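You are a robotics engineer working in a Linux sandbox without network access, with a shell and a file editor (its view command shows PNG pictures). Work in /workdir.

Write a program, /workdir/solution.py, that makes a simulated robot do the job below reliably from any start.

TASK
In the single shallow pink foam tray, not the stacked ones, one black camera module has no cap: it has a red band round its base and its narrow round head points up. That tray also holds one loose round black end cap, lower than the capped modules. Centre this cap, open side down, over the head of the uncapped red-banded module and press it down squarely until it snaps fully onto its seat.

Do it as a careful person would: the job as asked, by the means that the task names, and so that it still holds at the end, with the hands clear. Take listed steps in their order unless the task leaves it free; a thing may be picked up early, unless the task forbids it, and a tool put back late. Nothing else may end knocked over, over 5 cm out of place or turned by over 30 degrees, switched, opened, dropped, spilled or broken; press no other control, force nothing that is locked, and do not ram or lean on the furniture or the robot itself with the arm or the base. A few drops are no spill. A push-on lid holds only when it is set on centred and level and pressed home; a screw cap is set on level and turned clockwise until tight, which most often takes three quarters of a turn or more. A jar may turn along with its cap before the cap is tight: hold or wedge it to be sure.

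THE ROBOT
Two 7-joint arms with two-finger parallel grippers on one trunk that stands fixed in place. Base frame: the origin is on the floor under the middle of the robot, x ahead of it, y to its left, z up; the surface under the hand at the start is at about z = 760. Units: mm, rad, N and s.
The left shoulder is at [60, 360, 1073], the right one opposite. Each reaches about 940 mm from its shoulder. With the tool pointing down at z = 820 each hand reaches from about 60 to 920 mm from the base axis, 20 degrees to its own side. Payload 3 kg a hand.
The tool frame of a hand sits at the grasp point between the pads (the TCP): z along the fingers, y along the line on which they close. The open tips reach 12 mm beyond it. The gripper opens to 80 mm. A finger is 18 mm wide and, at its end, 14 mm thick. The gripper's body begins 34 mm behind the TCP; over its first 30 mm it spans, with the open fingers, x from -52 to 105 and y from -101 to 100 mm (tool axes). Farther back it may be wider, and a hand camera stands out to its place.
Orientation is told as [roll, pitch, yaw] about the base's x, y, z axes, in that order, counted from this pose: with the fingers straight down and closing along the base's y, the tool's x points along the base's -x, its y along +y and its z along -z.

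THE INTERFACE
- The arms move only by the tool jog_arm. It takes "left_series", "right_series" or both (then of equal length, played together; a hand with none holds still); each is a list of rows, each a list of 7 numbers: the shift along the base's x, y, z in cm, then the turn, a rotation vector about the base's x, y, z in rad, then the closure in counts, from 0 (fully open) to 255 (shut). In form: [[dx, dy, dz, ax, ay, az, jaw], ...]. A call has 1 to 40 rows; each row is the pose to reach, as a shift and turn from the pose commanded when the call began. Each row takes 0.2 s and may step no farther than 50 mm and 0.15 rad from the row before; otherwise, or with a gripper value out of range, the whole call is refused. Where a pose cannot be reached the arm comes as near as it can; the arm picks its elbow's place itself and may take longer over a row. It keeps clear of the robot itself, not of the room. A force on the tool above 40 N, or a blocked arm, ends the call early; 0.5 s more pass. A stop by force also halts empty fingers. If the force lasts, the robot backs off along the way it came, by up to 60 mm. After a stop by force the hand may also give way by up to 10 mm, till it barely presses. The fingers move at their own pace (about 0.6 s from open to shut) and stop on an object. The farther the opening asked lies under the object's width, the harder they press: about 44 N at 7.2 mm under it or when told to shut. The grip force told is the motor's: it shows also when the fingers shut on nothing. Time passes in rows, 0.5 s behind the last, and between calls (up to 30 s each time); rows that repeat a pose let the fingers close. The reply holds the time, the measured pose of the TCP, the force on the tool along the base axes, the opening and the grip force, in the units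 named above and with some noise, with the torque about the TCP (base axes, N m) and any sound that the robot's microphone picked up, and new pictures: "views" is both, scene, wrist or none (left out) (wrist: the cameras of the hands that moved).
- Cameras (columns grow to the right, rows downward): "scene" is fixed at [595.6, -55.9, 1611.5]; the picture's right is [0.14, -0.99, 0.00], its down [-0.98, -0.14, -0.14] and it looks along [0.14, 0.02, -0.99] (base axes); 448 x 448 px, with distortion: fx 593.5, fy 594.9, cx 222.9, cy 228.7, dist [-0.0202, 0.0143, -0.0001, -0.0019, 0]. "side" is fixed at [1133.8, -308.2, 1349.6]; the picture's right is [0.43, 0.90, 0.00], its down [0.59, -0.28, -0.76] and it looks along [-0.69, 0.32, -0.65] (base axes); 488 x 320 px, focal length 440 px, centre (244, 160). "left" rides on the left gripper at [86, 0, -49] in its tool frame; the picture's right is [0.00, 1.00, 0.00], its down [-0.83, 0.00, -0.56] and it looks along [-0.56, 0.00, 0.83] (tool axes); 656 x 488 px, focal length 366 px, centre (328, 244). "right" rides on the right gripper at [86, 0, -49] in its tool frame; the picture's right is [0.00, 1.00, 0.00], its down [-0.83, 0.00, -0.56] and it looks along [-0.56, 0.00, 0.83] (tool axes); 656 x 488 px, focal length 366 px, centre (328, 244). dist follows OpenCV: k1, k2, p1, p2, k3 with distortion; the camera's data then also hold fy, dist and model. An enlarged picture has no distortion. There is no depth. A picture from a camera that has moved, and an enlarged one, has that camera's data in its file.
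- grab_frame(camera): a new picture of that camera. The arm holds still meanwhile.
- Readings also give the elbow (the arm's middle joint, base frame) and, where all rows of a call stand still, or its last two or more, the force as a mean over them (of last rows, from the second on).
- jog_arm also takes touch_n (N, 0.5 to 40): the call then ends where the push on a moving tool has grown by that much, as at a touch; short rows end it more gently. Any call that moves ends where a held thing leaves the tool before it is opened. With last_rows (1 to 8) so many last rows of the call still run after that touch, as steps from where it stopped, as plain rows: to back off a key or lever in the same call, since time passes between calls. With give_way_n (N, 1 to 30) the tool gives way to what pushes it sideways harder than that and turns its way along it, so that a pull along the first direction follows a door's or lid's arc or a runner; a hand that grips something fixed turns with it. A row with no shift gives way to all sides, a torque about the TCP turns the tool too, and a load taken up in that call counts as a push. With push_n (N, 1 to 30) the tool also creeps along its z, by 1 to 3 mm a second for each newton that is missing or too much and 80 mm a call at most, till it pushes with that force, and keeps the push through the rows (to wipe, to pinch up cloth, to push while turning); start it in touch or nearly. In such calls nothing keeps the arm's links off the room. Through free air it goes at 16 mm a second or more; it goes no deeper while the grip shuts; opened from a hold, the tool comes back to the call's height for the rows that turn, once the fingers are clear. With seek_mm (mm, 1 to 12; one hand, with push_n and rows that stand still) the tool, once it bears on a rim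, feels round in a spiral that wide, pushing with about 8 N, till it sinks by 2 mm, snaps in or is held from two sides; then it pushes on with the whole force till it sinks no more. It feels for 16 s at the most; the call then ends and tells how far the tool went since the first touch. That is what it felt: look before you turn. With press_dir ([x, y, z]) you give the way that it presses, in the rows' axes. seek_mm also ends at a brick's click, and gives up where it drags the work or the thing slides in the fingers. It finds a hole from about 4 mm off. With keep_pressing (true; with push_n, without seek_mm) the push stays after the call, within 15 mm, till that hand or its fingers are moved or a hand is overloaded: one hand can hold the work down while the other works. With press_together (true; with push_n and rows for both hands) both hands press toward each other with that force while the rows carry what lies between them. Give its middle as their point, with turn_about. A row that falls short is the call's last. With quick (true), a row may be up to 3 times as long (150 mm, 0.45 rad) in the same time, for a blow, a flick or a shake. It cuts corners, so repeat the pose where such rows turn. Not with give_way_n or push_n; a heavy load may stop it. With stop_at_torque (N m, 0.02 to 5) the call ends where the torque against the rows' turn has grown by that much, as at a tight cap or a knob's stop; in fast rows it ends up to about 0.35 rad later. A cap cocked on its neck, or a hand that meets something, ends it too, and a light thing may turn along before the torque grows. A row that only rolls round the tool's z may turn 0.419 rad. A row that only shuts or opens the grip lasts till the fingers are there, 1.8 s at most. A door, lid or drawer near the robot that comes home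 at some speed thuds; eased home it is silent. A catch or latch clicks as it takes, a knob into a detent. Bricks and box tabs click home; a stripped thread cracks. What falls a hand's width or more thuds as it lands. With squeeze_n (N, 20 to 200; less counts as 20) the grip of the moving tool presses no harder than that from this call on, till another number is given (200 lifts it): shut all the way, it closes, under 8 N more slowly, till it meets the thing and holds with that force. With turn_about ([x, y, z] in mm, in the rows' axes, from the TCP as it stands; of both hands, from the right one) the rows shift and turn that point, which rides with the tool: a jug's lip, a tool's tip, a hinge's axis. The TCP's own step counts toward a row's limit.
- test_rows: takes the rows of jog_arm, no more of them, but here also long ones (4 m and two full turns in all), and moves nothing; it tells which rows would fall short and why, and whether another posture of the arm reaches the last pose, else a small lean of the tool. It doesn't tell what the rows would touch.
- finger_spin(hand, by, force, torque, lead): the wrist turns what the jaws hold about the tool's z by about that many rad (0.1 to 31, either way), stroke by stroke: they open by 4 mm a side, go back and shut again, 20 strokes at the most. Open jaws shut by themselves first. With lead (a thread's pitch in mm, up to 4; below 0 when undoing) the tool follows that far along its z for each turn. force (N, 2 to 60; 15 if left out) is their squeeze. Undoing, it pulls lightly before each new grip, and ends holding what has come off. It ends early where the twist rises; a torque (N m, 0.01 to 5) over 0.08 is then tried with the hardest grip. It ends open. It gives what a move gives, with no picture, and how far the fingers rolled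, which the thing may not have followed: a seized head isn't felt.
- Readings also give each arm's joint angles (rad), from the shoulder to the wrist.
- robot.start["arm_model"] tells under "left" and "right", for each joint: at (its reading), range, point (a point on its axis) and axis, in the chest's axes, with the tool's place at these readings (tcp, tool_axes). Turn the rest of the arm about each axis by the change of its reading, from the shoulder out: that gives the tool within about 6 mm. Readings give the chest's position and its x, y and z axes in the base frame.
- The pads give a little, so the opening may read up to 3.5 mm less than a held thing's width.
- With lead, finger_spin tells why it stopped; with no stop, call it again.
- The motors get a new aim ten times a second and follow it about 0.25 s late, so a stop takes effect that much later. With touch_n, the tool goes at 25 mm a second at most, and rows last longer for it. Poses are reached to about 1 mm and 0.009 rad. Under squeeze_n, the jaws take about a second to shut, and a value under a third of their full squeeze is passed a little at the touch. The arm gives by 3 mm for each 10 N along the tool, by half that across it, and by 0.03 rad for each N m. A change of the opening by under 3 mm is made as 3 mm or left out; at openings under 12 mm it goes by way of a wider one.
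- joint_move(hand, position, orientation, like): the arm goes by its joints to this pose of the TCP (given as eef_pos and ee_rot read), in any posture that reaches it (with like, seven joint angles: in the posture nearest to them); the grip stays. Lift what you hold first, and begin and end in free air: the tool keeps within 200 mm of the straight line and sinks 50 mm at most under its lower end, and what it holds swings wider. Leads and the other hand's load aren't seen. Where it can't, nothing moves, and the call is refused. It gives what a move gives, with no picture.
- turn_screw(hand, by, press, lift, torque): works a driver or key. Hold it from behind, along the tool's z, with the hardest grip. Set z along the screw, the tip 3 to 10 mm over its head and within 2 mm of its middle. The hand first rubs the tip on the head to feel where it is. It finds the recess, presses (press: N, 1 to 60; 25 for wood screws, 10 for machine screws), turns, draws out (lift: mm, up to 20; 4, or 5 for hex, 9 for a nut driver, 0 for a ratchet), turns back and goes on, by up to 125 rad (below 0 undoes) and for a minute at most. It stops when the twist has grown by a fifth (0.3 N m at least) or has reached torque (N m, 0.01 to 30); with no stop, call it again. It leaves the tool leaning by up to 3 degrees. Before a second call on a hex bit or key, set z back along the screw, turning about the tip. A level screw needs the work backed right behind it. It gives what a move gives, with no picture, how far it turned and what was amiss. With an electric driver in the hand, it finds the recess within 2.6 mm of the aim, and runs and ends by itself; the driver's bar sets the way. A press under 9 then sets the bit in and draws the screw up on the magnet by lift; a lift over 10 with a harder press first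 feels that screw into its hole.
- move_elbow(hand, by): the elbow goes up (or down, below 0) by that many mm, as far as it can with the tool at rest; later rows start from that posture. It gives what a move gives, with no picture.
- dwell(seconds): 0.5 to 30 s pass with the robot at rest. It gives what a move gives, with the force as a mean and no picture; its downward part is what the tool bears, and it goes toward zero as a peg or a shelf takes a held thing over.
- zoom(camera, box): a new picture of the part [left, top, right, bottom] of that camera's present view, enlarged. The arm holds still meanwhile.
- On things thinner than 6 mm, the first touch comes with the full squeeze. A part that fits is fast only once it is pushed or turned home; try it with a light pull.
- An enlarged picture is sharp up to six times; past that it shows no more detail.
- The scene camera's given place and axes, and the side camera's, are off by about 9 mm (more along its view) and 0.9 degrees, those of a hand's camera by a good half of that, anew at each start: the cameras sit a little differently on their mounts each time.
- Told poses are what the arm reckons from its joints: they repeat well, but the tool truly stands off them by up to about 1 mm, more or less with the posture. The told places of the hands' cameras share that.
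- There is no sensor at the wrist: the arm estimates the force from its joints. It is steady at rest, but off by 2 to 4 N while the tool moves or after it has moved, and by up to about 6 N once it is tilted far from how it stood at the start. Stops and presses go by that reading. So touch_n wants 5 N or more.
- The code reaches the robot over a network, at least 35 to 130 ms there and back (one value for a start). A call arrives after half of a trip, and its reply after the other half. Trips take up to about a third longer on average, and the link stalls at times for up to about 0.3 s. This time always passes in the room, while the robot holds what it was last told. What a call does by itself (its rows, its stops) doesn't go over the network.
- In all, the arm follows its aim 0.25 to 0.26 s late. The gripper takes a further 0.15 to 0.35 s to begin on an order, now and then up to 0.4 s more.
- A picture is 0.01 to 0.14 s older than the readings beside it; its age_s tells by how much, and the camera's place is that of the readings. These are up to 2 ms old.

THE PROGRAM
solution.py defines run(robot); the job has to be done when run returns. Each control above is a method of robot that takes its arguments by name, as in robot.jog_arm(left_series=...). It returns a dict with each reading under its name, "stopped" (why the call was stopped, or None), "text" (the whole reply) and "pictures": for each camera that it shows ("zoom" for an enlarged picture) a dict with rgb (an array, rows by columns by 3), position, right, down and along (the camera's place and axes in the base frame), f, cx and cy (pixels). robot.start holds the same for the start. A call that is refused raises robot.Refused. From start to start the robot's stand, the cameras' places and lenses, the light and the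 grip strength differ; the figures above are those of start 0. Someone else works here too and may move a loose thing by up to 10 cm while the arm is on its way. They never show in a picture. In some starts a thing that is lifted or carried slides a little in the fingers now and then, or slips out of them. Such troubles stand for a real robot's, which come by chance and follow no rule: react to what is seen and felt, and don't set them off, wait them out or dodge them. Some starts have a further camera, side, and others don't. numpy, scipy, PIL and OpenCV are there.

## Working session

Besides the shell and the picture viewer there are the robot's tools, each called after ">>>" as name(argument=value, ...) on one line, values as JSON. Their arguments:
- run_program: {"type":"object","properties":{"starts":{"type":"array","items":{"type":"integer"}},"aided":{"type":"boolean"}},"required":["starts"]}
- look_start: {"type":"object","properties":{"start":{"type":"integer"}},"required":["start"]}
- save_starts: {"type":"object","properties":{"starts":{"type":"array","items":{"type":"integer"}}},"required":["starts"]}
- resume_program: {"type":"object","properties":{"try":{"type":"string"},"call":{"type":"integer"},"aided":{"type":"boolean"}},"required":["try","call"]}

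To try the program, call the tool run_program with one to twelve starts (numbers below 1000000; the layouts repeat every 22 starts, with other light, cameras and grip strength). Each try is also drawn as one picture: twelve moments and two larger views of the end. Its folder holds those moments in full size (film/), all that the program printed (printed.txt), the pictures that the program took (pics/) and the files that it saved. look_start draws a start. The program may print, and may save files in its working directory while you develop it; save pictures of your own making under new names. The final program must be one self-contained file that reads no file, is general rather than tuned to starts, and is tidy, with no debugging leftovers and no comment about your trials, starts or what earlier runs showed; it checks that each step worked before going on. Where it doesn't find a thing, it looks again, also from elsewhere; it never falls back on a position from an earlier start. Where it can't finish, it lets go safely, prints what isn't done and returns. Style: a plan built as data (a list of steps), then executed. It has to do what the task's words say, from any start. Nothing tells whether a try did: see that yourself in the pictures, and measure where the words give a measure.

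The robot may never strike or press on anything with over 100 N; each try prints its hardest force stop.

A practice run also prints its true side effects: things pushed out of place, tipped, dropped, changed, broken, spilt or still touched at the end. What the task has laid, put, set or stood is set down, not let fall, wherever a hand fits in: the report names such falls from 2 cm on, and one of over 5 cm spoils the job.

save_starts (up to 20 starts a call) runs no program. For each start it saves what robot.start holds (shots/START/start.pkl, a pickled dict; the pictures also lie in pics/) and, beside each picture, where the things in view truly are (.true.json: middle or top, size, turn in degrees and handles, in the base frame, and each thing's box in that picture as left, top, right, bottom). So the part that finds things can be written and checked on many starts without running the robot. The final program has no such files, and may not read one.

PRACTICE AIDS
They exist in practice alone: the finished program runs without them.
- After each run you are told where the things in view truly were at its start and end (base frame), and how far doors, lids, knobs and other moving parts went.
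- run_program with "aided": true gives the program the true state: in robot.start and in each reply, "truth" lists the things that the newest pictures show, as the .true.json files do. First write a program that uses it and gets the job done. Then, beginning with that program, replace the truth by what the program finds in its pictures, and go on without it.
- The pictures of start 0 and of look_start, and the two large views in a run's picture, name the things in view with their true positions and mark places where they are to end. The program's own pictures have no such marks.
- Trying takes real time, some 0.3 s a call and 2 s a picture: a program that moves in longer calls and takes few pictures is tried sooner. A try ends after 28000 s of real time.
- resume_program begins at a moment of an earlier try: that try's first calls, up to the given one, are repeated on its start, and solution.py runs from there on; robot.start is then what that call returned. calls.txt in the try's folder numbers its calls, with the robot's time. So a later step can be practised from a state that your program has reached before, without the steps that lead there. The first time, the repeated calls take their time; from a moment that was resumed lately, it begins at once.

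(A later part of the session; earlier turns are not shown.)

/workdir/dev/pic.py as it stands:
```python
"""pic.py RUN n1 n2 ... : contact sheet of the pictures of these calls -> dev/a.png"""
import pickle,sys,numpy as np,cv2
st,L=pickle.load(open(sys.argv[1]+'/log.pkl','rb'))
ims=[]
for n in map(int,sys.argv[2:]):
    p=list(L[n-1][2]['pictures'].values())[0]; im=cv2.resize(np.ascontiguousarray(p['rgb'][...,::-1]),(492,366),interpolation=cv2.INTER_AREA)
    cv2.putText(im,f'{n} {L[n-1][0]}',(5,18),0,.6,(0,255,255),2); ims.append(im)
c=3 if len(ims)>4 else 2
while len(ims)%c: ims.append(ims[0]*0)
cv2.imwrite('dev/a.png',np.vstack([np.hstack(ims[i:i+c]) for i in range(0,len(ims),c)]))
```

```bash
cd /workdir && cat runs/032_start17/detail.txt | cut -c1-220 | head -260
```

```text
PRINT scenario ('drop_end', -22.5, 13, 28)
STEP park the idle arm None 
#1 t1.3 r [591.9, -214.3, 999.8] [0.0, 0.0, 0.0] F [-0.2, 0.0, 0.2] w 80.0 q4 2.149   
#2 t3.9 r [409.8, -379.7, 1073.1] [0.002, 0.0, 0.0] F [0.2, -1.1, -0.6] w 80.0 q4 2.66   
STEP find the module and the loose cap None [([790.0, -50.0, 778.0], 0), ([800.0, 40.0, 774.0], 0)]
#3 t6.5 l [674.0, 39.0, 1000.0] [0.0, -0.002, 0.0] F [0.4, -1.3, 0.0] w 80.0 q4 1.538   
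#4 t7.7 l [673.8, 39.0, 999.9] [0.0, -0.002, 0.0] F [0.5, -1.2, 0.0] w 80.0 q4 1.539   
     fit CAP [784.3  -47.48 782.38] tilt [-0.8  0.5] q 0.35
     fit CAP [776.66 -44.18 791.22] tilt [3.8 2.2] q 0.33
     fit CAP [784.29 -47.48 782.39] tilt [-0.8  0.5] q 0.35
     fit CAP [776.68 -44.19 791.18] tilt [3.8 2.2] q 0.33
     fit CAP [777.8  -45.54 789.72] tilt [ 7.4 13.7] q 0.32
     fit MOD [791.44 -50.56 772.06] tilt [0. 0.] q 0.9
     band 0.87
     fit CAP [799.95  39.69 773.8 ] tilt [-0.4 -0.3] q 0.75
     mount [ 0.  -1.4  2.1] [0.0014 0.0005 0.0003] place 0 [791.05 -50.39 769.13]
     mount [ 0.  -1.4  2.1] [0.0014 0.0005 0.0003] place 1 [799.56  39.87 770.95]
STEP keep to this arm None [([790.0, -50.0, 778.0], 0), ([800.0, 40.0, 774.0], 0)]
STEP map the tray from above None [([790.0, -50.0, 778.0], 0), ([800.0, 40.0, 774.0], 0)]
#8 t15.4 l [673.7, 38.6, 1000.3] [0.0, -0.002, -2.555] F [0.8, -0.5, -1.6] w 80.0 q4 1.529   
#9 t18.2 l [673.6, 38.8, 999.9] [0.002, 0.002, 2.679] F [-0.4, -1.4, 0.6] w 80.0 q4 1.525   
#10 t20.3 l [741.3, 21.4, 960.0] [0.003, 0.52, 2.688] F [0.5, -0.7, 1.6] w 80.0 q4 1.684   
     fit CAP [798.59  38.49 770.36] tilt [0. 0.] q 0.81
     mount [-0.2 -1.3  2. ] [ 0.0032 -0.0012 -0.0001] place 1 [799.18  39.01 770.6 ]
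     fit MOD [788.95 -50.63 768.08] tilt [0. 0.] q 0.91
     mount [-0.7 -1.   1.5] [0.0052 0.0005 0.0008] place 0 [789.5  -50.92 768.85]
STEP choose a grip None [([790.0, -50.0, 778.0], 0), ([800.0, 40.0, 774.0], 0)]
STEP go over the cap [-23.  22.] [([790.0, -50.0, 778.0], 0), ([800.0, 40.0, 774.0], 0)]
#14 t23.0 l [785.1, 44.4, 896.5] [0.0, 0.382, 2.73] F [-0.2, -1.1, 0.3] w 38.2 q4 1.429   
     fit CAP [799.28  39.6  769.85] tilt [0. 0.] q 0.84
     mount [-0.2  0.3  0.5] [ 0.0083 -0.0004 -0.0017] place 1 [798.73  39.28 771.53]
#16 t25.0 l [798.7, 39.0, 815.3] [0.0, 0.382, 2.73] F [0.4, -1.2, -0.3] w 38.2 q4 1.288   
     fit CAP [798.61  39.03 770.62] tilt [0. 0.] q 0.88
     mount [-0.7  0.3  0.2] [ 0.0081  0.0012 -0.0013] place 1 [798.73  39.34 771.33]
STEP grasp the cap [-23.  22.] [([790.0, -50.0, 778.0], 0), ([800.0, 40.0, 774.0], 0)]
#18 t26.8 l [798.8, 39.1, 795.4] [0.0, 0.384, 2.73] F [-1.4, -0.8, 0.0] w 38.2 q4 1.264   
     fit CAP [798.54  39.53 770.98] tilt [0. 0.] q 0.9
     mount [-0.6 -0.   0.3] [ 0.007   0.0009 -0.0011] place 1 [798.8   39.31 771.16]
#20 t30.8 l [798.4, 39.0, 782.8] [0.0, 0.382, 2.73] F [-0.1, -0.5, 1.6] w 38.2 q4 1.248 {'touch_n': 6}  stopped in row 16 (left hand): the force on the tool changed by as much as was a
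#21 t32.7 l [799.6, 39.4, 784.9] [0.0, 0.384, 2.73] F [0.3, -0.9, 0.3] w 38.2 q4 1.246   
#22 t34.7 l [799.5, 39.6, 783.8] [0.0, 0.384, 2.73] F [0.2, -1.3, 0.3] w 24.8 q4 1.244   
STEP lift the cap [-23.  22.] [([790.0, -50.0, 778.0], 0), ([800.0, 39.0, 774.0], 1)]
#23 t36.5 l [799.7, 39.8, 811.4] [0.0, 0.382, 2.73] F [-1.0, -0.8, -1.4] w 24.8 q4 1.281   
     fit CAP [799.99  39.3  797.16] tilt [-1.8 -0.5] q 0.72
STEP carry the cap to the module [-23.  22.] [([790.0, -50.0, 778.0], 0), ([800.0, 40.0, 802.0], 1)]
#25 t38.8 l [788.0, -20.8, 810.2] [0.002, 0.384, 2.632] F [0.7, -0.7, 0.9] w 24.8 q4 1.169   
#26 t40.2 l [763.1, -36.1, 810.5] [0.002, 0.384, 2.634] F [-0.3, -1.5, 0.5] w 24.8 q4 1.274   
     fit MOD [789.38 -50.38 768.42] tilt [0. 0.] q 1.0
     mount [-0.7 -1.8  2.8] [ 0.0042  0.0006 -0.0006] place 0 [789.71 -50.93 768.27]
STEP DEV drop_end [-29.  22.] [([790.0, -50.0, 778.0], 0), ([763.0, -36.0, 801.0], 1)]
     fit CAP [763.26 -37.07 795.9 ] tilt [-1.5 -0.3] q 0.71
#29 t42.4 l [773.8, -28.3, 810.7] [0.002, 0.386, 2.634] F [-0.8, -0.8, 1.2] w 24.8 q4 1.234   
#30 t44.2 l [773.8, -28.3, 810.4] [0.002, 0.384, 2.634] F [-0.9, -2.0, 0.6] w 35.9 q4 1.234   
#31 t46.2 l [773.8, -28.3, 810.4] [0.002, 0.384, 2.634] F [-0.9, -1.9, 0.7] w 0.0 q4 1.234   
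#32 t47.8 l [773.9, -28.4, 835.5] [0.002, 0.384, 2.634] F [0.6, -1.6, -1.0] w 0.0 q4 1.26   
#33 t49.6 l [739.3, -9.4, 940.0] [0.002, 0.385, 2.633] F [-0.8, -0.7, 1.1] w 0.0 q4 1.529   
PRINT LANDED [([752.0, -98.0, 778.0], 0), ([774.0, -29.0, 774.0], 0)]
STEP centre the cap and set it over the head [-29.  22.] [([752.0, -98.0, 778.0], 0), ([774.0, -29.0, 774.0], 0)]
PRINT could not centre the cap and set it over the head: the cap slipped out of the fingers
STEP come to rest [-29.  22.] [([752.0, -98.0, 778.0], 0), ([774.0, -29.0, 774.0], 0)]
#35 t51.3 l [739.3, -9.4, 939.9] [0.001, 0.384, 2.634] F [-0.8, -0.7, 1.1] w 0.0 q4 1.529   
STEP take the hand away [-29.  22.] [([752.0, -98.0, 778.0], 0), ([774.0, -29.0, 774.0], 0)]
STEP park the idle arm [-29.  22.] [([752.0, -98.0, 778.0], 0), ([774.0, -29.0, 774.0], 0)]
STEP find the module and the loose cap [-29.  22.] [([752.0, -98.0, 778.0], 0), ([774.0, -29.0, 774.0], 0)]
#36 t53.1 l [685.4, 33.8, 999.5] [-0.004, 0.005, 2.632] F [-0.8, -0.8, 0.2] w 0.0 q4 1.459   
#37 t58.1 l [684.9, 33.8, 999.7] [0.0, -0.002, -1.054] F [0.2, -1.4, 1.7] w 0.0 q4 1.473   
#38 t60.9 l [685.1, 33.8, 999.9] [0.004, -0.002, 0.006] F [-0.8, -0.9, -0.6] w 0.0 q4 1.471   
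     fit MOD [752.26 -98.74 768.01] tilt [0. 0.] q 0.89
     band 0.74
     fit CAP [772.98 -29.05 769.9 ] tilt [0.3 0. ] q 0.69
     mount [-0.7 -1.8  2.8] [ 0.0041  0.0005 -0.0013] place 2 [752.33 -98.78 768.3 ]
     mount [-0.7 -1.8  2.8] [ 0.0041  0.0005 -0.0013] place 3 [773.01 -29.08 769.94]
STEP keep to this arm [-29.  22.] [([752.0, -98.0, 778.0], 0), ([774.0, -29.0, 774.0], 0)]
STEP map the tray from above [-29.  22.] [([752.0, -98.0, 778.0], 0), ([774.0, -29.0, 774.0], 0)]
#42 t69.2 l [685.5, 34.2, 999.7] [0.0, 0.0, -2.616] F [-0.4, -1.2, -0.1] w 0.0 q4 1.461   
#43 t72.0 l [685.2, 34.0, 999.5] [0.003, 0.002, 2.601] F [-0.4, -1.7, 0.3] w 0.0 q4 1.459   
#44 t74.0 l [711.2, -32.9, 960.0] [0.005, 0.525, 2.608] F [-0.7, -0.5, -0.3] w 0.0 q4 1.688   
     fit CAP [773.62 -29.17 769.58] tilt [0. 0.] q 0.74
     mount [-0.8 -1.8  2.8] [ 0.004   0.001  -0.0021] place 3 [773.37 -29.09 769.72]
     fit MOD [751.72 -98.01 767.52] tilt [0. 0.] q 0.9
     mount [-0.7 -1.7  2.7] [ 0.0047  0.001  -0.0013] place 2 [751.96 -98.36 768.28]
STEP choose a grip [-29.  22.] [([752.0, -98.0, 778.0], 0), ([774.0, -29.0, 774.0], 0)]
STEP go over the cap [-29.  22.] [([752.0, -98.0, 778.0], 0), ([774.0, -29.0, 774.0], 0)]
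#48 t77.0 l [760.2, -21.9, 895.4] [0.002, 0.388, 2.646] F [-0.1, -1.6, 0.3] w 37.9 q4 1.395   
     fit CAP [773.99 -29.03 768.2 ] tilt [0. 0.] q 0.9
     mount [-0.8 -1.5  2.8] [ 0.005   0.0012 -0.0006] place 3 [773.59 -29.06 769.11]
#50 t79.0 l [773.7, -29.3, 812.6] [0.002, 0.388, 2.646] F [-0.4, -1.9, -0.9] w 37.9 q4 1.239   
     fit CAP [773.57 -29.33 768.42] tilt [0. 0.] q 0.88
     mount [-0.9 -1.5  2.8] [ 0.0051  0.0018 -0.0004] place 3 [773.6  -29.12 768.68]
STEP grasp the cap [-29.  22.] [([752.0, -98.0, 778.0], 0), ([774.0, -29.0, 774.0], 0)]
#52 t80.8 l [774.0, -28.6, 793.1] [0.002, 0.388, 2.646] F [-0.8, -0.1, -0.3] w 37.9 q4 1.215   
     fit CAP [773.6  -29.1  768.24] tilt [0. 0.] q 0.91
     mount [-0.9 -1.5  2.8] [ 0.005   0.0018 -0.0004] place 3 [773.61 -29.12 768.49]
#54 t84.5 l [773.9, -28.9, 783.0] [0.0, 0.388, 2.646] F [-0.3, 0.1, 0.3] w 37.9 q4 1.199 {'touch_n': 6}  stopped in row 15 (left hand): the force on the tool changed by as much as was a
#55 t86.4 l [773.5, -29.6, 784.3] [0.002, 0.388, 2.646] F [-0.1, -1.4, 0.5] w 37.9 q4 1.203   
#56 t88.4 l [773.5, -29.6, 784.3] [0.002, 0.388, 2.646] F [0.0, -1.3, 0.4] w 24.8 q4 1.203   
STEP lift the cap [-29.  22.] [([752.0, -98.0, 778.0], 0), ([774.0, -30.0, 774.0], 0)]
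#57 t90.2 l [773.4, -29.7, 812.1] [0.002, 0.388, 2.648] F [0.1, -0.5, -0.3] w 24.8 q4 1.239   
     fit CAP [773.46 -30.6  797.95] tilt [-0.7  0.2] q 0.73
STEP carry the cap to the module [-29.  22.] [([752.0, -98.0, 778.0], 0), ([774.0, -30.0, 802.0], 0)]
#59 t92.2 l [741.4, -70.0, 809.8] [0.002, 0.382, 2.902] F [0.5, -0.8, -0.2] w 24.8 q4 1.257   
#60 t93.6 l [721.3, -92.0, 809.9] [0.002, 0.382, 2.902] F [-0.1, 0.0, 0.5] w 24.8 q4 1.283   
     fit MOD [751.77 -97.89 768.73] tilt [0. 0.] q 1.0
     mount [-0.7 -1.5  2.7] [0.0048 0.0009 0.0008] place 2 [751.74 -98.13 768.49]
STEP centre the cap and set it over the head [-14.  22.] [([752.0, -98.0, 778.0], 0), ([721.0, -92.0, 800.0], 0)]
     fit CAP [721.15 -92.62 794.55] tilt [-1.2  0.2] q 0.43
     fit CAP [721.13 -92.6  794.49] tilt [-1.3  0.2] q 0.43
     fit CAP [721.15 -92.62 794.55] tilt [-1.2  0.2] q 0.42
     fit CAP [721.17 -92.63 794.58] tilt [-1.3  0.3] q 0.43
PRINT could not centre the cap and set it over the head: the cap sits askew in the fingers
STEP come to rest [-14.  22.] [([752.0, -98.0, 778.0], 0), ([721.0, -92.0, 800.0], 0)]
#63 t97.2 l [721.4, -91.9, 810.0] [0.002, 0.382, 2.902] F [-0.1, 0.0, 0.5] w 24.8 q4 1.283   
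STEP carry the cap to free floor [-14.  22.] [([752.0, -98.0, 778.0], 0), ([721.0, -92.0, 800.0], 0)]
#64 t98.4 l [721.4, -92.0, 810.0] [0.002, 0.382, 2.902] F [-0.1, 0.1, 0.6] w 24.8 q4 1.283   
#65 t100.4 l [764.7, -32.1, 810.9] [0.0, 0.391, 2.639] F [-0.2, -0.3, -0.3] w 24.8 q4 1.283   
#66 t101.8 l [764.5, -32.1, 792.2] [0.0, 0.389, 2.63] F [0.0, -1.9, 0.3] w 24.8 q4 1.258   
STEP set the cap down [-14.  22.] [([752.0, -98.0, 778.0], 0), ([765.0, -32.0, 783.0], 0)]
#67 t105.1 l [765.1, -32.1, 783.4] [0.0, 0.389, 2.63] F [0.0, -1.5, 0.2] w 24.8 q4 1.244 {'touch_n': 5}  stopped in row 13 (left hand): the force on the tool changed by as much as was a
#68 t106.3 l [765.1, -32.1, 784.5] [0.0, 0.389, 2.63] F [0.0, -1.1, 0.0] w 24.8 q4 1.246   
STEP open the fingers [-14.  22.] [([752.0, -98.0, 778.0], 0), ([765.0, -32.0, 775.0], 0)]
#69 t108.1 l [765.1, -32.1, 784.5] [0.0, 0.389, 2.63] F [0.0, -1.1, 0.0] w 37.8 q4 1.246   
STEP take the hand away [-14.  22.] [([752.0, -98.0, 778.0], 0), ([765.0, -32.0, 774.0], 0)]
#70 t109.7 l [764.9, -31.9, 809.1] [0.0, 0.389, 2.632] F [0.4, -0.5, -1.0] w 37.8 q4 1.279   
#71 t111.5 l [723.4, -9.5, 939.4] [0.0, 0.389, 2.632] F [-0.4, -1.0, -0.4] w 37.8 q4 1.606   
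STEP park the idle arm [-14.  22.] [([752.0, -98.0, 778.0], 0), ([765.0, -32.0, 774.0], 0)]
STEP find the module and the loose cap [-14.  22.] [([752.0, -98.0, 778.0], 0), ([765.0, -32.0, 774.0], 0)]
#72 t113.3 l [652.1, -23.1, 1000.1] [-0.003, -0.002, 2.635] F [-0.9, -1.2, 0.8] w 37.8 q4 1.45   
#73 t118.3 l [651.8, -23.8, 999.6] [-0.002, -0.003, -1.056] F [-0.4, -1.1, 0.8] w 37.8 q4 1.471   
#74 t121.1 l [651.7, -23.8, 1000.1] [-0.005, -0.005, 0.007] F [-0.7, 0.7, 0.8] w 37.8 q4 1.478   
     fit CAP [746.02 -95.93 777.87] tilt [-0.8  0.4] q 0.36
     fit CAP [738.16 -92.89 787.73] tilt [4.5 2.2] q 0.32
     fit CAP [740.15 -94.53 785.  ] tilt [ 7.3 14.2] q 0.32
     fit MOD [752.56 -98.46 767.52] tilt [0. 0.] q 0.9
     band 0.82
     fit CAP [763.68 -32.69 769.94] tilt [ 0.2 -0.1] q 0.71
     mount [-0.6 -1.5  2.7] [0.0046 0.0008 0.0005] place 4 [752.6  -98.48 768.48]
     mount [-0.6 -1.5  2.7] [0.0046 0.0008 0.0005] place 5 [763.71 -32.71 769.98]
STEP keep to this arm [-14.  22.] [([752.0, -98.0, 778.0], 0), ([765.0, -32.0, 774.0], 0)]
STEP map the tray from above [-14.  22.] [([752.0, -98.0, 778.0], 0), ([765.0, -32.0, 774.0], 0)]
#78 t129.1 l [652.1, -23.5, 999.5] [0.002, -0.005, -2.616] F [-1.9, -0.2, 0.1] w 37.8 q4 1.461   
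#79 t131.9 l [652.0, -23.5, 1000.0] [-0.002, 0.0, 2.599] F [-0.4, -1.3, 0.5] w 37.8 q4 1.454   
#80 t133.9 l [706.5, -34.5, 959.7] [0.005, 0.522, 2.602] F [-0.2, -0.6, 0.3] w 37.8 q4 1.702   
     fit CAP [764.5  -33.03 769.48] tilt [0. 0.] q 0.81
     mount [-0.6 -1.5  2.7] [0.0045 0.0005 0.001 ] place 5 [764.18 -32.89 769.7 ]
     fit MOD [751.36 -98.37 767.52] tilt [0. 0.] q 0.9
     mount [-0.7 -1.5  2.6] [ 0.005   0.0008 -0.0001] place 4 [751.94 -98.45 768.46]
STEP choose a grip [-14.  22.] [([752.0, -98.0, 778.0], 0), ([765.0, -32.0, 774.0], 0)]
STEP go over the cap [-29.  22.] [([752.0, -98.0, 778.0], 0), ([765.0, -32.0, 774.0], 0)]
#84 t136.9 l [750.7, -25.1, 895.2] [0.0, 0.382, 2.639] F [-0.8, -1.1, 0.6] w 37.8 q4 1.429   
     fit CAP [764.64 -32.87 768.44] tilt [0. 0.] q 0.84
     mount [-0.7 -1.4  2.6] [0.0053 0.0008 0.0004] place 5 [764.39 -32.88 769.15]
#86 t139.0 l [763.9, -32.6, 812.8] [0.0, 0.382, 2.639] F [-0.4, -1.1, -0.2] w 37.8 q4 1.283   
     fit CAP [764.67 -32.76 768.31] tilt [0. 0.] q 0.88
     mount [-0.6 -1.3  2.6] [0.0054 0.0006 0.0003] place 5 [764.5  -32.84 768.68]
STEP grasp the cap [-29.  22.] [([752.0, -98.0, 778.0], 0), ([765.0, -32.0, 774.0], 0)]
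#88 t140.8 l [763.8, -32.8, 792.7] [0.0, 0.382, 2.639] F [-0.5, -0.2, 1.0] w 37.8 q4 1.257   
     fit CAP [764.49 -32.89 768.46] tilt [0. 0.] q 0.9
     mount [-0.6 -1.3  2.6] [0.0054 0.0007 0.0003] place 5 [764.5  -32.85 768.58]
#90 t144.7 l [764.2, -32.7, 782.9] [0.0, 0.382, 2.639] F [0.2, -0.4, 1.3] w 37.8 q4 1.241 {'touch_n': 6}  stopped in row 15 (left hand): the force on the tool changed by as much as was a
#91 t146.5 l [764.3, -33.0, 783.9] [0.0, 0.382, 2.639] F [-1.4, -0.7, 0.1] w 37.8 q4 1.243   
#92 t148.5 l [764.4, -33.0, 783.9] [0.0, 0.382, 2.639] F [-1.4, -0.7, 0.1] w 24.8 q4 1.243   
STEP lift the cap [-29.  22.] [([752.0, -98.0, 778.0], 0), ([765.0, -33.0, 774.0], 0)]
#93 t150.3 l [764.1, -33.4, 811.4] [0.0, 0.382, 2.639] F [0.4, 0.4, 1.1] w 24.8 q4 1.278   
     fit CAP [764.25 -34.26 796.86] tilt [-0.8  0.2] q 0.73
STEP carry the cap to the module [-29.  22.] [([752.0, -98.0, 778.0], 0), ([764.0, -34.0, 802.0], 0)]
#95 t152.2 l [741.2, -70.3, 810.8] [0.002, 0.381, 2.906] F [0.0, -0.6, 0.3] w 24.8 q4 1.258   
#96 t153.6 l [720.7, -92.1, 810.4] [0.002, 0.381, 2.906] F [0.6, -1.4, -0.4] w 24.8 q4 1.286   
     fit MOD [751.53 -98.35 768.73] tilt [0. 0.] q 1.0
     mount [-0.6 -1.5  2.8] [0.0049 0.0004 0.0009] place 4 [751.68 -98.42 768.39]
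STEP centre the cap and set it over the head [-14.  22.] [([752.0, -98.0, 778.0], 0), ([721.0, -92.0, 801.0], 0)]
     fit CAP [720.63 -92.79 794.98] tilt [-1.9  0.1] q 0.43
     fit CAP [720.56 -92.76 794.84] tilt [-2.   0.1] q 0.42
     fit CAP [720.62 -92.77 794.96] tilt [-1.9  0.1] q 0.43
     fit CAP [724.54 -92.43 803.82] tilt [ 3.3 -5.8] q 0.31
PRINT could not centre the cap and set it over the head: the cap sits askew in the fingers
STEP come to rest [-14.  22.] [([752.0, -98.0, 778.0], 0), ([721.0, -92.0, 801.0], 0)]
#99 t157.1 l [720.8, -92.1, 810.5] [0.002, 0.381, 2.906] F [0.6, -1.4, -0.4] w 24.8 q4 1.286   
STEP carry the cap to free floor [-14.  22.] [([752.0, -98.0, 778.0], 0), ([721.0, -92.0, 801.0], 0)]
#100 t158.3 l [720.8, -92.1, 810.5] [0.002, 0.381, 2.906] F [0.6, -1.3, -0.5] w 24.8 q4 1.286   
#101 t160.3 l [763.8, -32.0, 810.9] [0.0, 0.382, 2.632] F [0.4, -1.1, 0.9] w 24.8 q4 1.281   
#102 t161.7 l [764.0, -31.6, 792.0] [0.002, 0.382, 2.634] F [-0.2, 0.2, 0.8] w 24.8 q4 1.258   
STEP set the cap down [-14.  22.] [([752.0, -98.0, 778.0], 0), ([764.0, -32.0, 782.0], 0)]
#103 t165.2 l [763.7, -31.7, 783.1] [0.002, 0.382, 2.632] F [-0.6, 0.0, 0.1] w 24.8 q4 1.246 {'touch_n': 5}  stopped in row 15 (left hand): the force on the tool changed by as much as was a
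#104 t166.4 l [763.7, -31.6, 784.3] [0.002, 0.382, 2.634] F [0.1, -1.0, 0.0] w 24.8 q4 1.248   
STEP open the fingers [-14.  22.] [([752.0, -98.0, 778.0], 0), ([764.0, -32.0, 775.0], 0)]
#105 t168.5 l [763.7, -31.6, 784.4] [0.002, 0.382, 2.632] F [0.2, -1.0, 0.1] w 37.8 q4 1.248   
STEP take the hand away [-14.  22.] [([752.0, -98.0, 778.0], 0), ([764.0, -32.0, 774.0], 0)]
#106 t170.1 l [763.7, -31.9, 809.0] [0.0, 0.382, 2.632] F [-1.5, -1.2, 0.4] w 37.8 q4 1.279   
#107 t171.9 l [722.3, -9.1, 939.5] [0.0, 0.382, 2.632] F [-1.2, -0.3, -0.8] w 37.8 q4 1.606   
STEP park the idle arm [-14.  22.] [([752.0, -98.0, 778.0], 0), ([764.0, -32.0, 774.0], 0)]
STEP find the module and the loose cap [-14.  22.] [([752.0, -98.0, 778.0], 0), ([764.0, -32.0, 774.0], 0)]
#108 t173.7 l [647.7, -25.9, 1000.2] [-0.002, 0.0, 2.634] F [-1.3, -0.4, 0.2] w 37.8 q4 1.466   
#109 t178.7 l [648.2, -25.8, 1000.4] [-0.002, -0.007, -1.054] F [0.6, -0.3, -0.5] w 37.8 q4 1.482   
#110 t181.5 l [648.5, -25.5, 999.7] [0.0, -0.002, 0.002] F [0.5, -0.5, -0.4] w 37.8 q4 1.482   
     fit CAP [745.83 -95.85 777.86] tilt [-0.8  0.6] q 0.37
     fit CAP [737.92 -92.82 787.59] tilt [4.6 1.9] q 0.33
     fit CAP [731.24 -90.49 797.37] tilt [-9.7 -0.6] q 0.32
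     fit MOD [752.61 -98.35 767.32] tilt [0. 0.] q 0.9
     band 0.82
     fit CAP [762.75 -32.28 769.69] tilt [ 0.3 -0.2] q 0.7
     mount [-0.5 -1.6  2.7] [0.0047 0.0003 0.0006] place 6 [752.64 -98.36 768.38]
     mount [-0.5 -1.6  2.7] [0.0047 0.0003 0.0006] place 7 [762.77 -32.29 769.73]
STEP keep to this arm [-14.  22.] [([752.0, -98.0, 778.0], 0), ([764.0, -32.0, 774.0], 0)]
STEP map the tray from above [-14.  22.] [([752.0, -98.0, 778.0], 0), ([764.0, -32.0, 774.0], 0)]
#114 t189.1 l [648.3, -25.5, 1000.0] [-0.002, -0.002, -2.618] F [-0.7, 0.2, 0.5] w 37.8 q4 1.468   
#115 t191.9 l [648.2, -25.4, 999.2] [0.0, 0.0, 2.595] F [-0.4, -0.5, 0.7] w 37.8 q4 1.466   
#116 t193.9 l [706.0, -34.4, 960.1] [0.0, 0.523, 2.597] F [0.5, -1.2, -0.3] w 37.8 q4 1.705   
     fit CAP [763.69 -32.66 769.3 ] tilt [0. 0.] q 0.8
     mount [-0.5 -1.5  2.8] [0.0046 0.0002 0.001 ] place 7 [763.32 -32.5  769.49]
     fit MOD [751.58 -98.22 767.31] tilt [0. 0.] q 0.91
     mount [-0.6 -1.5  2.7] [0.005  0.0004 0.0003] place 6 [752.07 -98.3  768.35]
STEP choose a grip [-14.  22.] [([752.0, -98.0, 778.0], 0), ([764.0, -32.0, 774.0], 0)]
STEP go over the cap [-29.  22.] [([752.0, -98.0, 778.0], 0), ([764.0, -32.0, 774.0], 0)]
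#120 t196.9 l [749.6, -25.0, 895.0] [-0.004, 0.384, 2.634] F [0.1, -1.3, 0.3] w 37.8 q4 1.436   
     fit CAP [763.86 -32.63 768.41] tilt [0. 0.] q 0.85
     mount [-0.5 -1.4  2.7] [0.0052 0.0003 0.0008] place 7 [763.57 -32.56 769.  ]
#122 t198.9 l [763.2, -32.7, 812.5] [-0.004, 0.384, 2.634] F [-0.4, -1.0, -0.1] w 37.8 q4 1.286   
     fit CAP [763.59 -32.61 768.33] tilt [0. 0.] q 0.89
     mount [-0.6 -1.4  2.7] [0.0052 0.0004 0.0008] place 7 [763.59 -32.58 768.64]
STEP grasp the cap [-29.  22.] [([752.0, -98.0, 778.0], 0), ([764.0, -32.0, 774.0], 0)]
#124 t200.8 l [763.3, -32.7, 792.5] [-0.004, 0.384, 2.634] F [0.5, -0.8, 1.2] w 37.8 q4 1.262   
     fit CAP [763.75 -32.55 768.19] tilt [0. 0.] q 0.91
     mount [-0.5 -1.4  2.7] [0.0052 0.0003 0.0008] place 7 [763.63 -32.57 768.46]
#126 t204.6 l [763.8, -32.5, 782.9] [-0.004, 0.384, 2.634] F [0.6, -0.4, 0.5] w 37.8 q4 1.246 {'touch_n': 6}  stopped in row 15 (left hand): the force on the tool changed by as much as was a
#127 t206.4 l [763.3, -32.3, 784.4] [-0.004, 0.384, 2.634] F [1.1, -0.8, 0.3] w 37.8 q4 1.25   
#128 t208.4 l [763.3, -32.3, 784.4] [-0.004, 0.384, 2.634] F [1.1, -0.8, 0.4] w 24.8 q4 1.25   
STEP lift the cap [-29.  22.] [([752.0, -98.0, 778.0], 0), ([764.0, -33.0, 775.0], 2)]
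#129 t210.2 l [762.6, -32.8, 811.9] [-0.004, 0.384, 2.634] F [-1.4, -1.4, -0.2] w 24.8 q4 1.288   
     fit CAP [762.89 -33.47 796.92] tilt [-1.6 -1.3] q 0.74
STEP carry the cap to the module [-29.  22.] [([752.0, -98.0, 778.0], 0), ([763.0, -33.0, 802.0], 2)]
#131 t212.1 l [741.8, -70.2, 810.6] [-0.001, 0.384, 2.899] F [-0.1, 0.5, 0.2] w 24.8 q4 1.258   
#132 t213.5 l [720.8, -91.3, 810.4] [-0.001, 0.384, 2.899] F [0.4, -0.1, 0.8] w 24.8 q4 1.29   
     fit MOD [751.6  -98.32 768.54] tilt [0. 0.] q 1.0
     mount [-0.5 -1.5  2.7] [0.005  0.0002 0.0013] place 6 [751.75 -98.33 768.37]
STEP centre the cap and set it over the head [-14.  22.] [([752.0, -98.0, 778.0], 0), ([721.0, -92.0, 801.0], 2)]
     fit CAP [720.81 -92.14 794.82] tilt [-2.  -1.7] q 0.42
     fit CAP [720.75 -92.12 794.65] tilt [-2.2 -1.7] q 0.42
     fit CAP [720.81 -92.14 794.82] tilt [-2.  -1.7] q 0.42
     fit CAP [720.73 -92.12 794.6 ] tilt [-2.2 -1.6] q 0.42
PRINT could not centre the cap and set it over the head: the cap sits askew in the fingers
STEP come to rest [-14.  22.] [([752.0, -98.0, 778.0], 0), ([721.0, -92.0, 801.0], 2)]
#135 t216.8 l [720.9, -91.3, 810.4] [-0.001, 0.384, 2.899] F [0.4, -0.1, 0.8] w 24.8 q4 1.29   
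STEP carry the cap to free floor [-14.  22.] [([752.0, -98.0, 778.0], 0), ([721.0, -92.0, 801.0], 2)]
#136 t218.0 l [720.8, -91.3, 810.4] [-0.001, 0.384, 2.899] F [0.3, -0.1, 0.8] w 24.8 q4 1.29   
#137 t220.0 l [779.0, -46.7, 810.9] [-0.002, 0.382, 2.632] F [-0.5, -1.4, -0.2] w 24.8 q4 1.138   
#138 t221.4 l [778.9, -46.6, 792.7] [0.0, 0.382, 2.632] F [-1.2, -0.2, 0.1] w 24.8 q4 1.112   
STEP set the cap down [-14.  22.] [([752.0, -98.0, 778.0], 0), ([779.0, -47.0, 783.0], 2)]
#139 t224.7 l [779.1, -46.6, 784.0] [0.0, 0.38, 2.632] F [0.0, 0.3, 1.2] w 24.8 q4 1.098 {'touch_n': 5}  stopped in row 13 (left hand): the force on the tool changed by as much as was a
#140 t225.9 l [779.0, -46.6, 784.8] [0.0, 0.382, 2.632] F [0.6, -0.3, 0.8] w 24.8 q4 1.1   
STEP open the fingers [-14.  22.] [([752.0, -98.0, 778.0], 0), ([779.0, -47.0, 775.0], 2)]
#141 t227.9 l [778.9, -46.8, 784.9] [0.0, 0.382, 2.625] F [0.7, -0.7, 0.8] w 37.8 q4 1.1   
STEP take the hand away [-14.  22.] [([752.0, -98.0, 778.0], 0), ([780.0, -46.0, 774.0], 0)]
#142 t229.5 l [778.8, -46.6, 809.5] [0.0, 0.382, 2.627] F [0.8, -1.0, -0.4] w 37.8 q4 1.138   
#143 t231.3 l [737.7, -23.2, 939.3] [-0.002, 0.382, 2.627] F [-0.9, -1.0, 1.9] w 37.8 q4 1.501   
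STEP park the idle arm [-14.  22.] [([752.0, -98.0, 778.0], 0), ([780.0, -46.0, 774.0], 0)]
STEP find the module and the loose cap [-14.  22.] [([752.0, -98.0, 778.0], 0), ([780.0, -46.0, 774.0], 0)]
#144 t233.1 l [647.1, -25.4, 999.8] [0.005, 0.002, 2.627] F [0.3, -0.4, 0.0] w 37.8 q4 1.473   
#145 t238.1 l [647.4, -25.8, 999.7] [-0.002, 0.002, -1.061] F [-0.4, -1.9, 1.0] w 37.8 q4 1.48   
#146 t240.9 l [647.5, -25.5, 999.5] [-0.001, 0.0, -0.007] F [0.3, -0.4, -0.6] w 37.8 q4 1.485   
     fit CAP [745.45 -95.86 777.97] tilt [-0.7  0.5] q 0.36
```

```bash
cd /workdir && cat runs/032_start17/detail.txt | cut -c1-240 | sed -n 260,420p; python dev/pic.py runs/032_start17 61 62 47 58
```

```text
     fit CAP [745.45 -95.86 777.97] tilt [-0.7  0.5] q 0.36
     fit CAP [737.69 -92.91 787.51] tilt [4.4 2.2] q 0.32
     fit CAP [732.84 -90.87 794.91] tilt [-9.8 -4. ] q 0.32
     fit CAP [739.64 -94.51 784.87] tilt [ 7.4 14.2] q 0.34
     fit MOD [752.25 -98.41 767.48] tilt [0. 0.] q 0.9
     band 0.81
     fit CAP [777.45 -46.79 769.76] tilt [ 0.3 -0. ] q 0.71
     mount [-0.5 -1.5  2.7] [0.0048 0.0002 0.001 ] place 8 [752.28 -98.42 768.38]
     mount [-0.5 -1.5  2.7] [0.0048 0.0002 0.001 ] place 9 [777.47 -46.79 769.79]
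STEP keep to this arm [-14.  22.] [([752.0, -98.0, 778.0], 0), ([780.0, -46.0, 774.0], 0)]
STEP map the tray from above [-14.  22.] [([752.0, -98.0, 778.0], 0), ([780.0, -46.0, 774.0], 0)]
#150 t248.7 l [647.5, -25.5, 999.8] [0.0, 0.002, -2.625] F [0.0, -1.6, -0.3] w 37.8 q4 1.478   
#151 t251.5 l [647.3, -25.4, 999.9] [-0.003, 0.002, 2.588] F [-0.3, -0.7, 1.0] w 37.8 q4 1.471   
#152 t253.5 l [713.4, -41.3, 959.2] [0.0, 0.52, 2.592] F [-0.5, -1.9, 1.3] w 37.8 q4 1.656   
     fit CAP [778.94 -47.46 769.45] tilt [0. 0.] q 0.79
     mount [-0.5 -1.5  2.7] [0.0046 0.     0.0014] place 9 [778.37 -47.18 769.6 ]
     fit MOD [751.59 -98.59 767.4 ] tilt [0. 0.] q 0.92
     mount [-0.5 -1.5  2.7] [0.0048 0.0001 0.0011] place 8 [751.91 -98.54 768.36]
STEP choose a grip [-14.  22.] [([752.0, -98.0, 778.0], 0), ([780.0, -46.0, 774.0], 0)]
STEP go over the cap [-30.  22.] [([752.0, -98.0, 778.0], 0), ([780.0, -46.0, 774.0], 0)]
#156 t256.5 l [764.6, -39.7, 895.0] [-0.002, 0.389, 2.618] F [1.1, -1.6, 0.2] w 37.8 q4 1.321   
     fit CAP [778.96 -47.03 768.71] tilt [0. 0.] q 0.87
     mount [-0.5 -1.4  2.7] [0.0049 0.0001 0.0012] place 9 [778.69 -47.11 769.19]
#158 t258.8 l [778.1, -47.1, 812.6] [-0.002, 0.386, 2.62] F [0.4, -0.9, -0.6] w 37.8 q4 1.15   
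     fit CAP [779.01 -47.46 768.38] tilt [0. 0.] q 0.87
     mount [-0.5 -1.4  2.7] [0.0052 0.0001 0.0017] place 9 [778.83 -47.26 768.79]
STEP grasp the cap [-30.  22.] [([752.0, -98.0, 778.0], 0), ([780.0, -46.0, 774.0], 0)]
#160 t260.7 l [778.5, -47.0, 792.2] [-0.002, 0.386, 2.62] F [-0.4, -0.2, 1.1] w 37.8 q4 1.117   
     fit CAP [779.09 -47.06 768.21] tilt [0. 0.] q 0.89
     mount [-0.5 -1.4  2.7] [ 0.0052 -0.0001  0.0015] place 9 [778.91 -47.2  768.56]
#162 t264.4 l [778.8, -47.2, 783.0] [-0.002, 0.386, 2.62] F [0.6, -1.2, 1.3] w 37.8 q4 1.1 {'touch_n': 6}  stopped in row 14 (left hand): the force on the tool changed by as much as was a
#163 t266.3 l [778.7, -47.1, 784.3] [-0.002, 0.386, 2.62] F [-0.6, -0.5, -0.1] w 37.8 q4 1.101   
#164 t268.3 l [778.8, -47.1, 784.2] [-0.002, 0.386, 2.62] F [-0.5, -0.5, 0.0] w 24.8 q4 1.101   
STEP lift the cap [-30.  22.] [([752.0, -98.0, 778.0], 0), ([779.0, -47.0, 775.0], 1)]
#165 t270.1 l [778.5, -47.3, 811.4] [-0.002, 0.386, 2.62] F [1.0, -1.0, -0.5] w 24.8 q4 1.143   
     fit CAP [778.67 -48.31 796.91] tilt [-1.3 -0.8] q 0.75
STEP carry the cap to the module [-30.  22.] [([752.0, -98.0, 778.0], 0), ([779.0, -48.0, 802.0], 1)]
#167 t272.0 l [741.4, -69.8, 810.8] [0.0, 0.386, 2.904] F [1.4, -0.7, 0.6] w 24.8 q4 1.262   
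#168 t273.4 l [720.6, -91.7, 810.0] [0.0, 0.386, 2.904] F [0.2, -0.2, 0.7] w 24.8 q4 1.29   
     fit MOD [751.5  -98.28 768.61] tilt [0. 0.] q 1.0
     mount [-0.4 -1.4  2.7] [ 0.0051 -0.0003  0.0021] place 8 [751.61 -98.4  768.47]
STEP centre the cap and set it over the head [-14.  22.] [([752.0, -98.0, 778.0], 0), ([721.0, -92.0, 800.0], 1)]
     fit CAP [720.6  -92.29 794.36] tilt [-2.9 -0.2] q 0.42
     fit CAP [720.56 -92.3  794.27] tilt [-3.  -0.1] q 0.41
PRINT could not centre the cap and set it over the head: the cap sits askew in the fingers
STEP come to rest [-14.  22.] [([752.0, -98.0, 778.0], 0), ([721.0, -92.0, 800.0], 1)]
#171 t276.8 l [720.6, -91.8, 810.0] [0.0, 0.386, 2.904] F [0.0, -0.2, 0.7] w 24.8 q4 1.29   
STEP carry the cap to free floor [-14.  22.] [([752.0, -98.0, 778.0], 0), ([721.0, -92.0, 800.0], 1)]
#172 t278.0 l [720.6, -91.8, 810.0] [0.0, 0.386, 2.904] F [0.1, -0.2, 0.7] w 24.8 q4 1.29   
#173 t280.0 l [779.0, -46.4, 810.4] [-0.002, 0.387, 2.628] F [-0.3, -0.5, 0.2] w 0.0 q4 1.145   stopped in row 7 (left hand): the held thing left the tool; the commanded pose i
PRINT could not carry the cap to free floor: a move was stopped (stopped in row 7 (left hand): the held thing left the tool; the commanded pose is now the measured one)
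STEP take the hand away [-14.  22.] [([752.0, -98.0, 778.0], 0), ([782.0, -48.0, 774.0], 0)]
#174 t281.6 l [778.7, -46.2, 835.3] [-0.002, 0.387, 2.628] F [0.3, -0.4, 1.7] w 0.0 q4 1.173   
#175 t283.4 l [744.8, -27.0, 940.1] [-0.002, 0.387, 2.628] F [-0.2, -0.5, 1.1] w 0.0 q4 1.461   
STEP park the idle arm [-14.  22.] [([752.0, -98.0, 778.0], 0), ([782.0, -48.0, 774.0], 0)]
STEP find the module and the loose cap [-14.  22.] [([752.0, -98.0, 778.0], 0), ([782.0, -48.0, 774.0], 0)]
#176 t285.2 l [655.1, -33.0, 1000.1] [-0.004, 0.002, 2.628] F [0.1, -0.9, 0.7] w 0.0 q4 1.41   
#177 t290.2 l [655.3, -33.2, 1000.2] [0.0, 0.002, -1.061] F [-0.5, -0.4, 1.0] w 0.0 q4 1.419   
#178 t293.0 l [655.5, -33.0, 1000.4] [-0.003, -0.002, -0.002] F [0.6, -1.7, 1.1] w 0.0 q4 1.426   
     fit CAP [746.01 -96.25 778.34] tilt [-0.5  0.4] q 0.36
     fit CAP [738.5  -93.56 788.07] tilt [4.3 2.2] q 0.32
     fit CAP [745.99 -96.24 778.35] tilt [-0.5  0.4] q 0.36
     fit CAP [746.03 -96.26 778.3 ] tilt [-0.5  0.4] q 0.36
     fit CAP [740.36 -95.09 785.36] tilt [ 7.5 14.2] q 0.3
     fit MOD [752.53 -98.53 767.88] tilt [0. 0.] q 0.9
     band 0.87
     fit CAP [779.98 -48.16 770.66] tilt [ 0.6 -0.1] q 0.66
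     mount [-0.4 -1.4  2.7] [ 0.005  -0.0003  0.0019] place 10 [752.54 -98.53 768.49]
     mount [-0.4 -1.4  2.7] [ 0.005  -0.0003  0.0019] place 11 [779.99 -48.16 770.68]
STEP keep to this arm [-14.  22.] [([752.0, -98.0, 778.0], 0), ([782.0, -48.0, 774.0], 0)]
STEP map the tray from above [-14.  22.] [([752.0, -98.0, 778.0], 0), ([782.0, -48.0, 774.0], 0)]
#182 t301.3 l [655.3, -33.0, 1000.1] [-0.002, 0.002, -2.625] F [-0.1, -1.1, 0.6] w 0.0 q4 1.414   
#183 t304.1 l [655.6, -32.6, 1000.1] [0.004, 0.0, 2.594] F [0.0, -0.5, 0.5] w 0.0 q4 1.407   
#184 t306.1 l [714.9, -42.3, 960.0] [0.0, 0.524, 2.595] F [-0.1, -0.9, 1.0] w 0.0 q4 1.651   
     fit CAP [781.04 -48.69 769.52] tilt [0. 0.] q 0.8
     mount [-0.3 -1.3  2.7] [ 0.005  -0.0005  0.0022] place 11 [780.62 -48.48 769.98]
     fit MOD [751.37 -98.55 767.48] tilt [0. 0.] q 0.92
     mount [-0.4 -1.3  2.6] [ 0.0053 -0.0004  0.0017] place 10 [751.88 -98.56 768.46]
STEP choose a grip [-14.  22.] [([752.0, -98.0, 778.0], 0), ([782.0, -48.0, 774.0], 0)]
STEP go over the cap [-30.  22.] [([752.0, -98.0, 778.0], 0), ([782.0, -48.0, 774.0], 0)]
#188 t309.2 l [767.6, -41.1, 895.9] [-0.004, 0.384, 2.621] F [1.1, -1.3, -0.5] w 37.9 q4 1.295   
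     fit CAP [781.39 -48.26 768.36] tilt [0. 0.] q 0.87
     mount [-0.4 -1.3  2.6] [ 0.0053 -0.0004  0.0019] place 11 [781.01 -48.37 769.24]
#190 t311.4 l [780.4, -48.4, 813.0] [-0.004, 0.384, 2.621] F [0.0, 1.3, 0.7] w 37.9 q4 1.126   
     fit CAP [781.26 -48.39 768.53] tilt [0. 0.] q 0.86
     mount [-0.4 -1.3  2.6] [ 0.0054 -0.0004  0.0019] place 11 [781.13 -48.38 768.8 ]
STEP grasp the cap [-30.  22.] [([752.0, -98.0, 778.0], 0), ([782.0, -48.0, 774.0], 0)]
#192 t313.2 l [780.8, -48.3, 793.0] [-0.004, 0.384, 2.621] F [0.4, -0.8, 0.5] w 37.9 q4 1.096   
     fit CAP [781.12 -48.12 768.46] tilt [0. 0.] q 0.89
     mount [-0.3 -1.3  2.6] [ 0.0053 -0.0004  0.0017] place 11 [781.13 -48.3  768.65]
#194 t317.1 l [780.8, -48.2, 783.0] [-0.002, 0.384, 2.621] F [-0.2, 0.1, 0.3] w 37.9 q4 1.079 {'touch_n': 6}  stopped in row 15 (left hand): the force on the tool changed by as much as was a
#195 t319.1 l [781.6, -49.0, 783.6] [-0.004, 0.384, 2.621] F [0.4, -1.8, -1.4] w 37.9 q4 1.073   
#196 t321.1 l [781.4, -49.0, 784.6] [-0.004, 0.384, 2.621] F [0.0, -1.6, -1.1] w 23.2 q4 1.075   
STEP lift the cap [-30.  22.] [([752.0, -98.0, 778.0], 0), ([782.0, -50.0, 774.0], 2)]
#197 t322.9 l [781.9, -49.2, 811.5] [-0.004, 0.384, 2.621] F [0.0, 0.8, 0.9] w 23.2 q4 1.114   
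     fit CAP [782.45 -50.18 796.64] tilt [-2.1 -1. ] q 0.69
STEP carry the cap to the module [-30.  22.] [([752.0, -98.0, 778.0], 0), ([783.0, -50.0, 801.0], 2)]
#199 t324.3 l [748.6, -66.1, 810.4] [0.005, 0.389, 2.867] F [0.0, 0.9, -0.7] w 0.0 q4 1.248   stopped in row 4 (left hand): the held thing left the tool; the commanded pose i
PRINT could not carry the cap to the module: a move was stopped (stopped in row 4 (left hand): the held thing left the tool; the commanded pose is now the measured one)
STEP come to rest [-30.  22.] [([752.0, -98.0, 778.0], 0), ([796.0, -64.0, 774.0], 180)]
#200 t325.9 l [748.6, -66.2, 810.3] [0.005, 0.389, 2.867] F [0.5, 0.2, -0.1] w 0.0 q4 1.246   
STEP take the hand away [-30.  22.] [([752.0, -98.0, 778.0], 0), ([796.0, -64.0, 774.0], 180)]
#201 t327.5 l [748.3, -66.1, 835.2] [0.005, 0.389, 2.867] F [0.2, 0.2, 0.9] w 0.0 q4 1.274   
#202 t329.3 l [715.1, -45.4, 939.7] [0.004, 0.389, 2.867] F [-0.1, -1.8, 0.4] w 0.0 q4 1.536   
STEP park the idle arm [-30.  22.] [([752.0, -98.0, 778.0], 0), ([796.0, -64.0, 774.0], 180)]
STEP find the module and the loose cap [-30.  22.] [([752.0, -98.0, 778.0], 0), ([796.0, -64.0, 774.0], 180)]
#203 t331.1 l [655.9, -33.6, 1000.0] [0.002, 0.002, 2.868] F [0.4, -0.2, 0.4] w 0.0 q4 1.408   
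#204 t336.1 l [655.8, -33.9, 1000.3] [0.0, -0.004, -0.822] F [0.5, -0.2, -0.7] w 0.0 q4 1.421   
#205 t338.6 l [656.1, -33.2, 1000.0] [0.004, 0.0, -0.002] F [0.8, 0.0, 0.1] w 0.0 q4 1.415   
     fit CAP [746.23 -96.12 778.13] tilt [-0.6  0.4] q 0.36
     fit CAP [738.82 -93.52 787.76] tilt [4.3 2.5] q 0.32
     fit CAP [732.21 -91.34 797.84] tilt [-9.5 -1. ] q 0.32
     fit CAP [746.24 -96.13 778.13] tilt [-0.6  0.4] q 0.36
     fit MOD [752.67 -98.37 767.76] tilt [0. 0.] q 0.9
     band 0.86
     fit CAP [790.89 -63.9  776.25] tilt [5.4 0.4] q 0.36
     fit CAP [787.83 -63.32 779.74] tilt [6.4 0.2] q 0.36
     fit CAP [786.92 -63.19 780.76] tilt [6.7 0.2] q 0.35
     fit CAP [777.58 -61.36 791.95] tilt [-4.7 -9.5] q 0.32
     fit CAP [778.92 -62.01 789.75] tilt [ 5.8 -6.5] q 0.37
     fit CAP [785.93 -63.12 781.87] tilt [ 8.5 -1.8] q 0.32
     fit CAP [776.57 -62.33 792.72] tilt [ 0.7 10.3] q 0.35
     fit CAP [773.24 -61.76 796.96] tilt [-8.  10.6] q 0.31
     fit CAP [776.44 -61.44 793.39] tilt [-6.7 -7.2] q 0.3
     fit MOD [801.52 -65.2  764.55] tilt [0. 0.] q 0.82
     band 0.0
     fit CAP [ 797.64 -158.63  780.22] tilt [-0.   0.1] q 0.64
     fit MOD [ 794.75 -156.99  768.46] tilt [0. 0.] q 0.76
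     band 0.0
     fit CAP [ 788.67 -203.67  780.22] tilt [-0.3  0.4] q 0.68
     fit MOD [ 785.8  -201.41  768.46] tilt [0. 0.] q 0.43
     fit CAP [ 755.94 -200.82  781.37] tilt [-0.1  0. ] q 0.64
     fit MOD [ 757.22 -201.98  768.46] tilt [0. 0.] q 0.98
     fit MOD [ 757.22 -201.98  768.46] tilt [0. 0.] q 0.98
     band 0.0
     fit CAP [ 762.6  -165.8   781.64] tilt [ 0.3 -0.2] q 0.6
     fit MOD [ 764.24 -166.91  768.46] tilt [0. 0.] q 0.95
     band 0.0
#215 t350.7 l [673.5, 39.1, 1000.0] [0.002, 0.0, -0.002] F [0.7, 0.2, 0.6] w 0.0 q4 1.539   
#216 t351.9 l [673.5, 39.0, 999.9] [0.004, 0.0, -0.002] F [0.6, 0.2, 0.6] w 0.0 q4 1.539   
     fit MOD [752.25 -98.96 767.92] tilt [0. 0.] q 0.88
     band 0.74
     fit CAP [791.38 -62.77 775.92] tilt [ 5.1 -2.5] q 0.4
     fit CAP [791.13 -62.64 776.23] tilt [ 5.2 -2.6] q 0.41
     fit CAP [778.07 -56.83 792.3 ] tilt [ 2.9 10.2] q 0.35
     fit CAP [777.22 -55.35 793.89] tilt [-6.7 -6. ] q 0.32
     fit CAP [778.56 -55.82 792.38] tilt [-6.5 -8. ] q 0.35
     fit CAP [785.99 -60.11 782.5 ] tilt [ 7.5 -4.5] q 0.32
     fit CAP [786.49 -60.34 781.9 ] tilt [ 7.5 -4.1] q 0.33
     fit CAP [778.09 -56.83 792.32] tilt [ 2.8 10.2] q 0.35
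     fit CAP [777.58 -56.31 793.54] tilt [-7.  11.9] q 0.31
     fit CAP [778.62 -55.85 792.32] tilt [-6.6 -8. ] q 0.35
     fit MOD [800.71 -67.4  764.77] tilt [0. 0.] q 0.77
     band 0.0
     fit CAP [ 797.77 -159.24  779.92] tilt [-0.2  0.1] q 0.64
     fit MOD [ 794.84 -156.35  768.46] tilt [0. 0.] q 0.58
     band 0.0
     fit CAP [ 788.48 -204.    780.31] tilt [-0.2  0.4] q 0.69
     fit MOD [ 789.04 -204.55  768.46] tilt [0. 0.] q 0.84
     fit MOD [ 789.04 -204.55  768.46] tilt [0. 0.] q 0.84
     band 0.0
```

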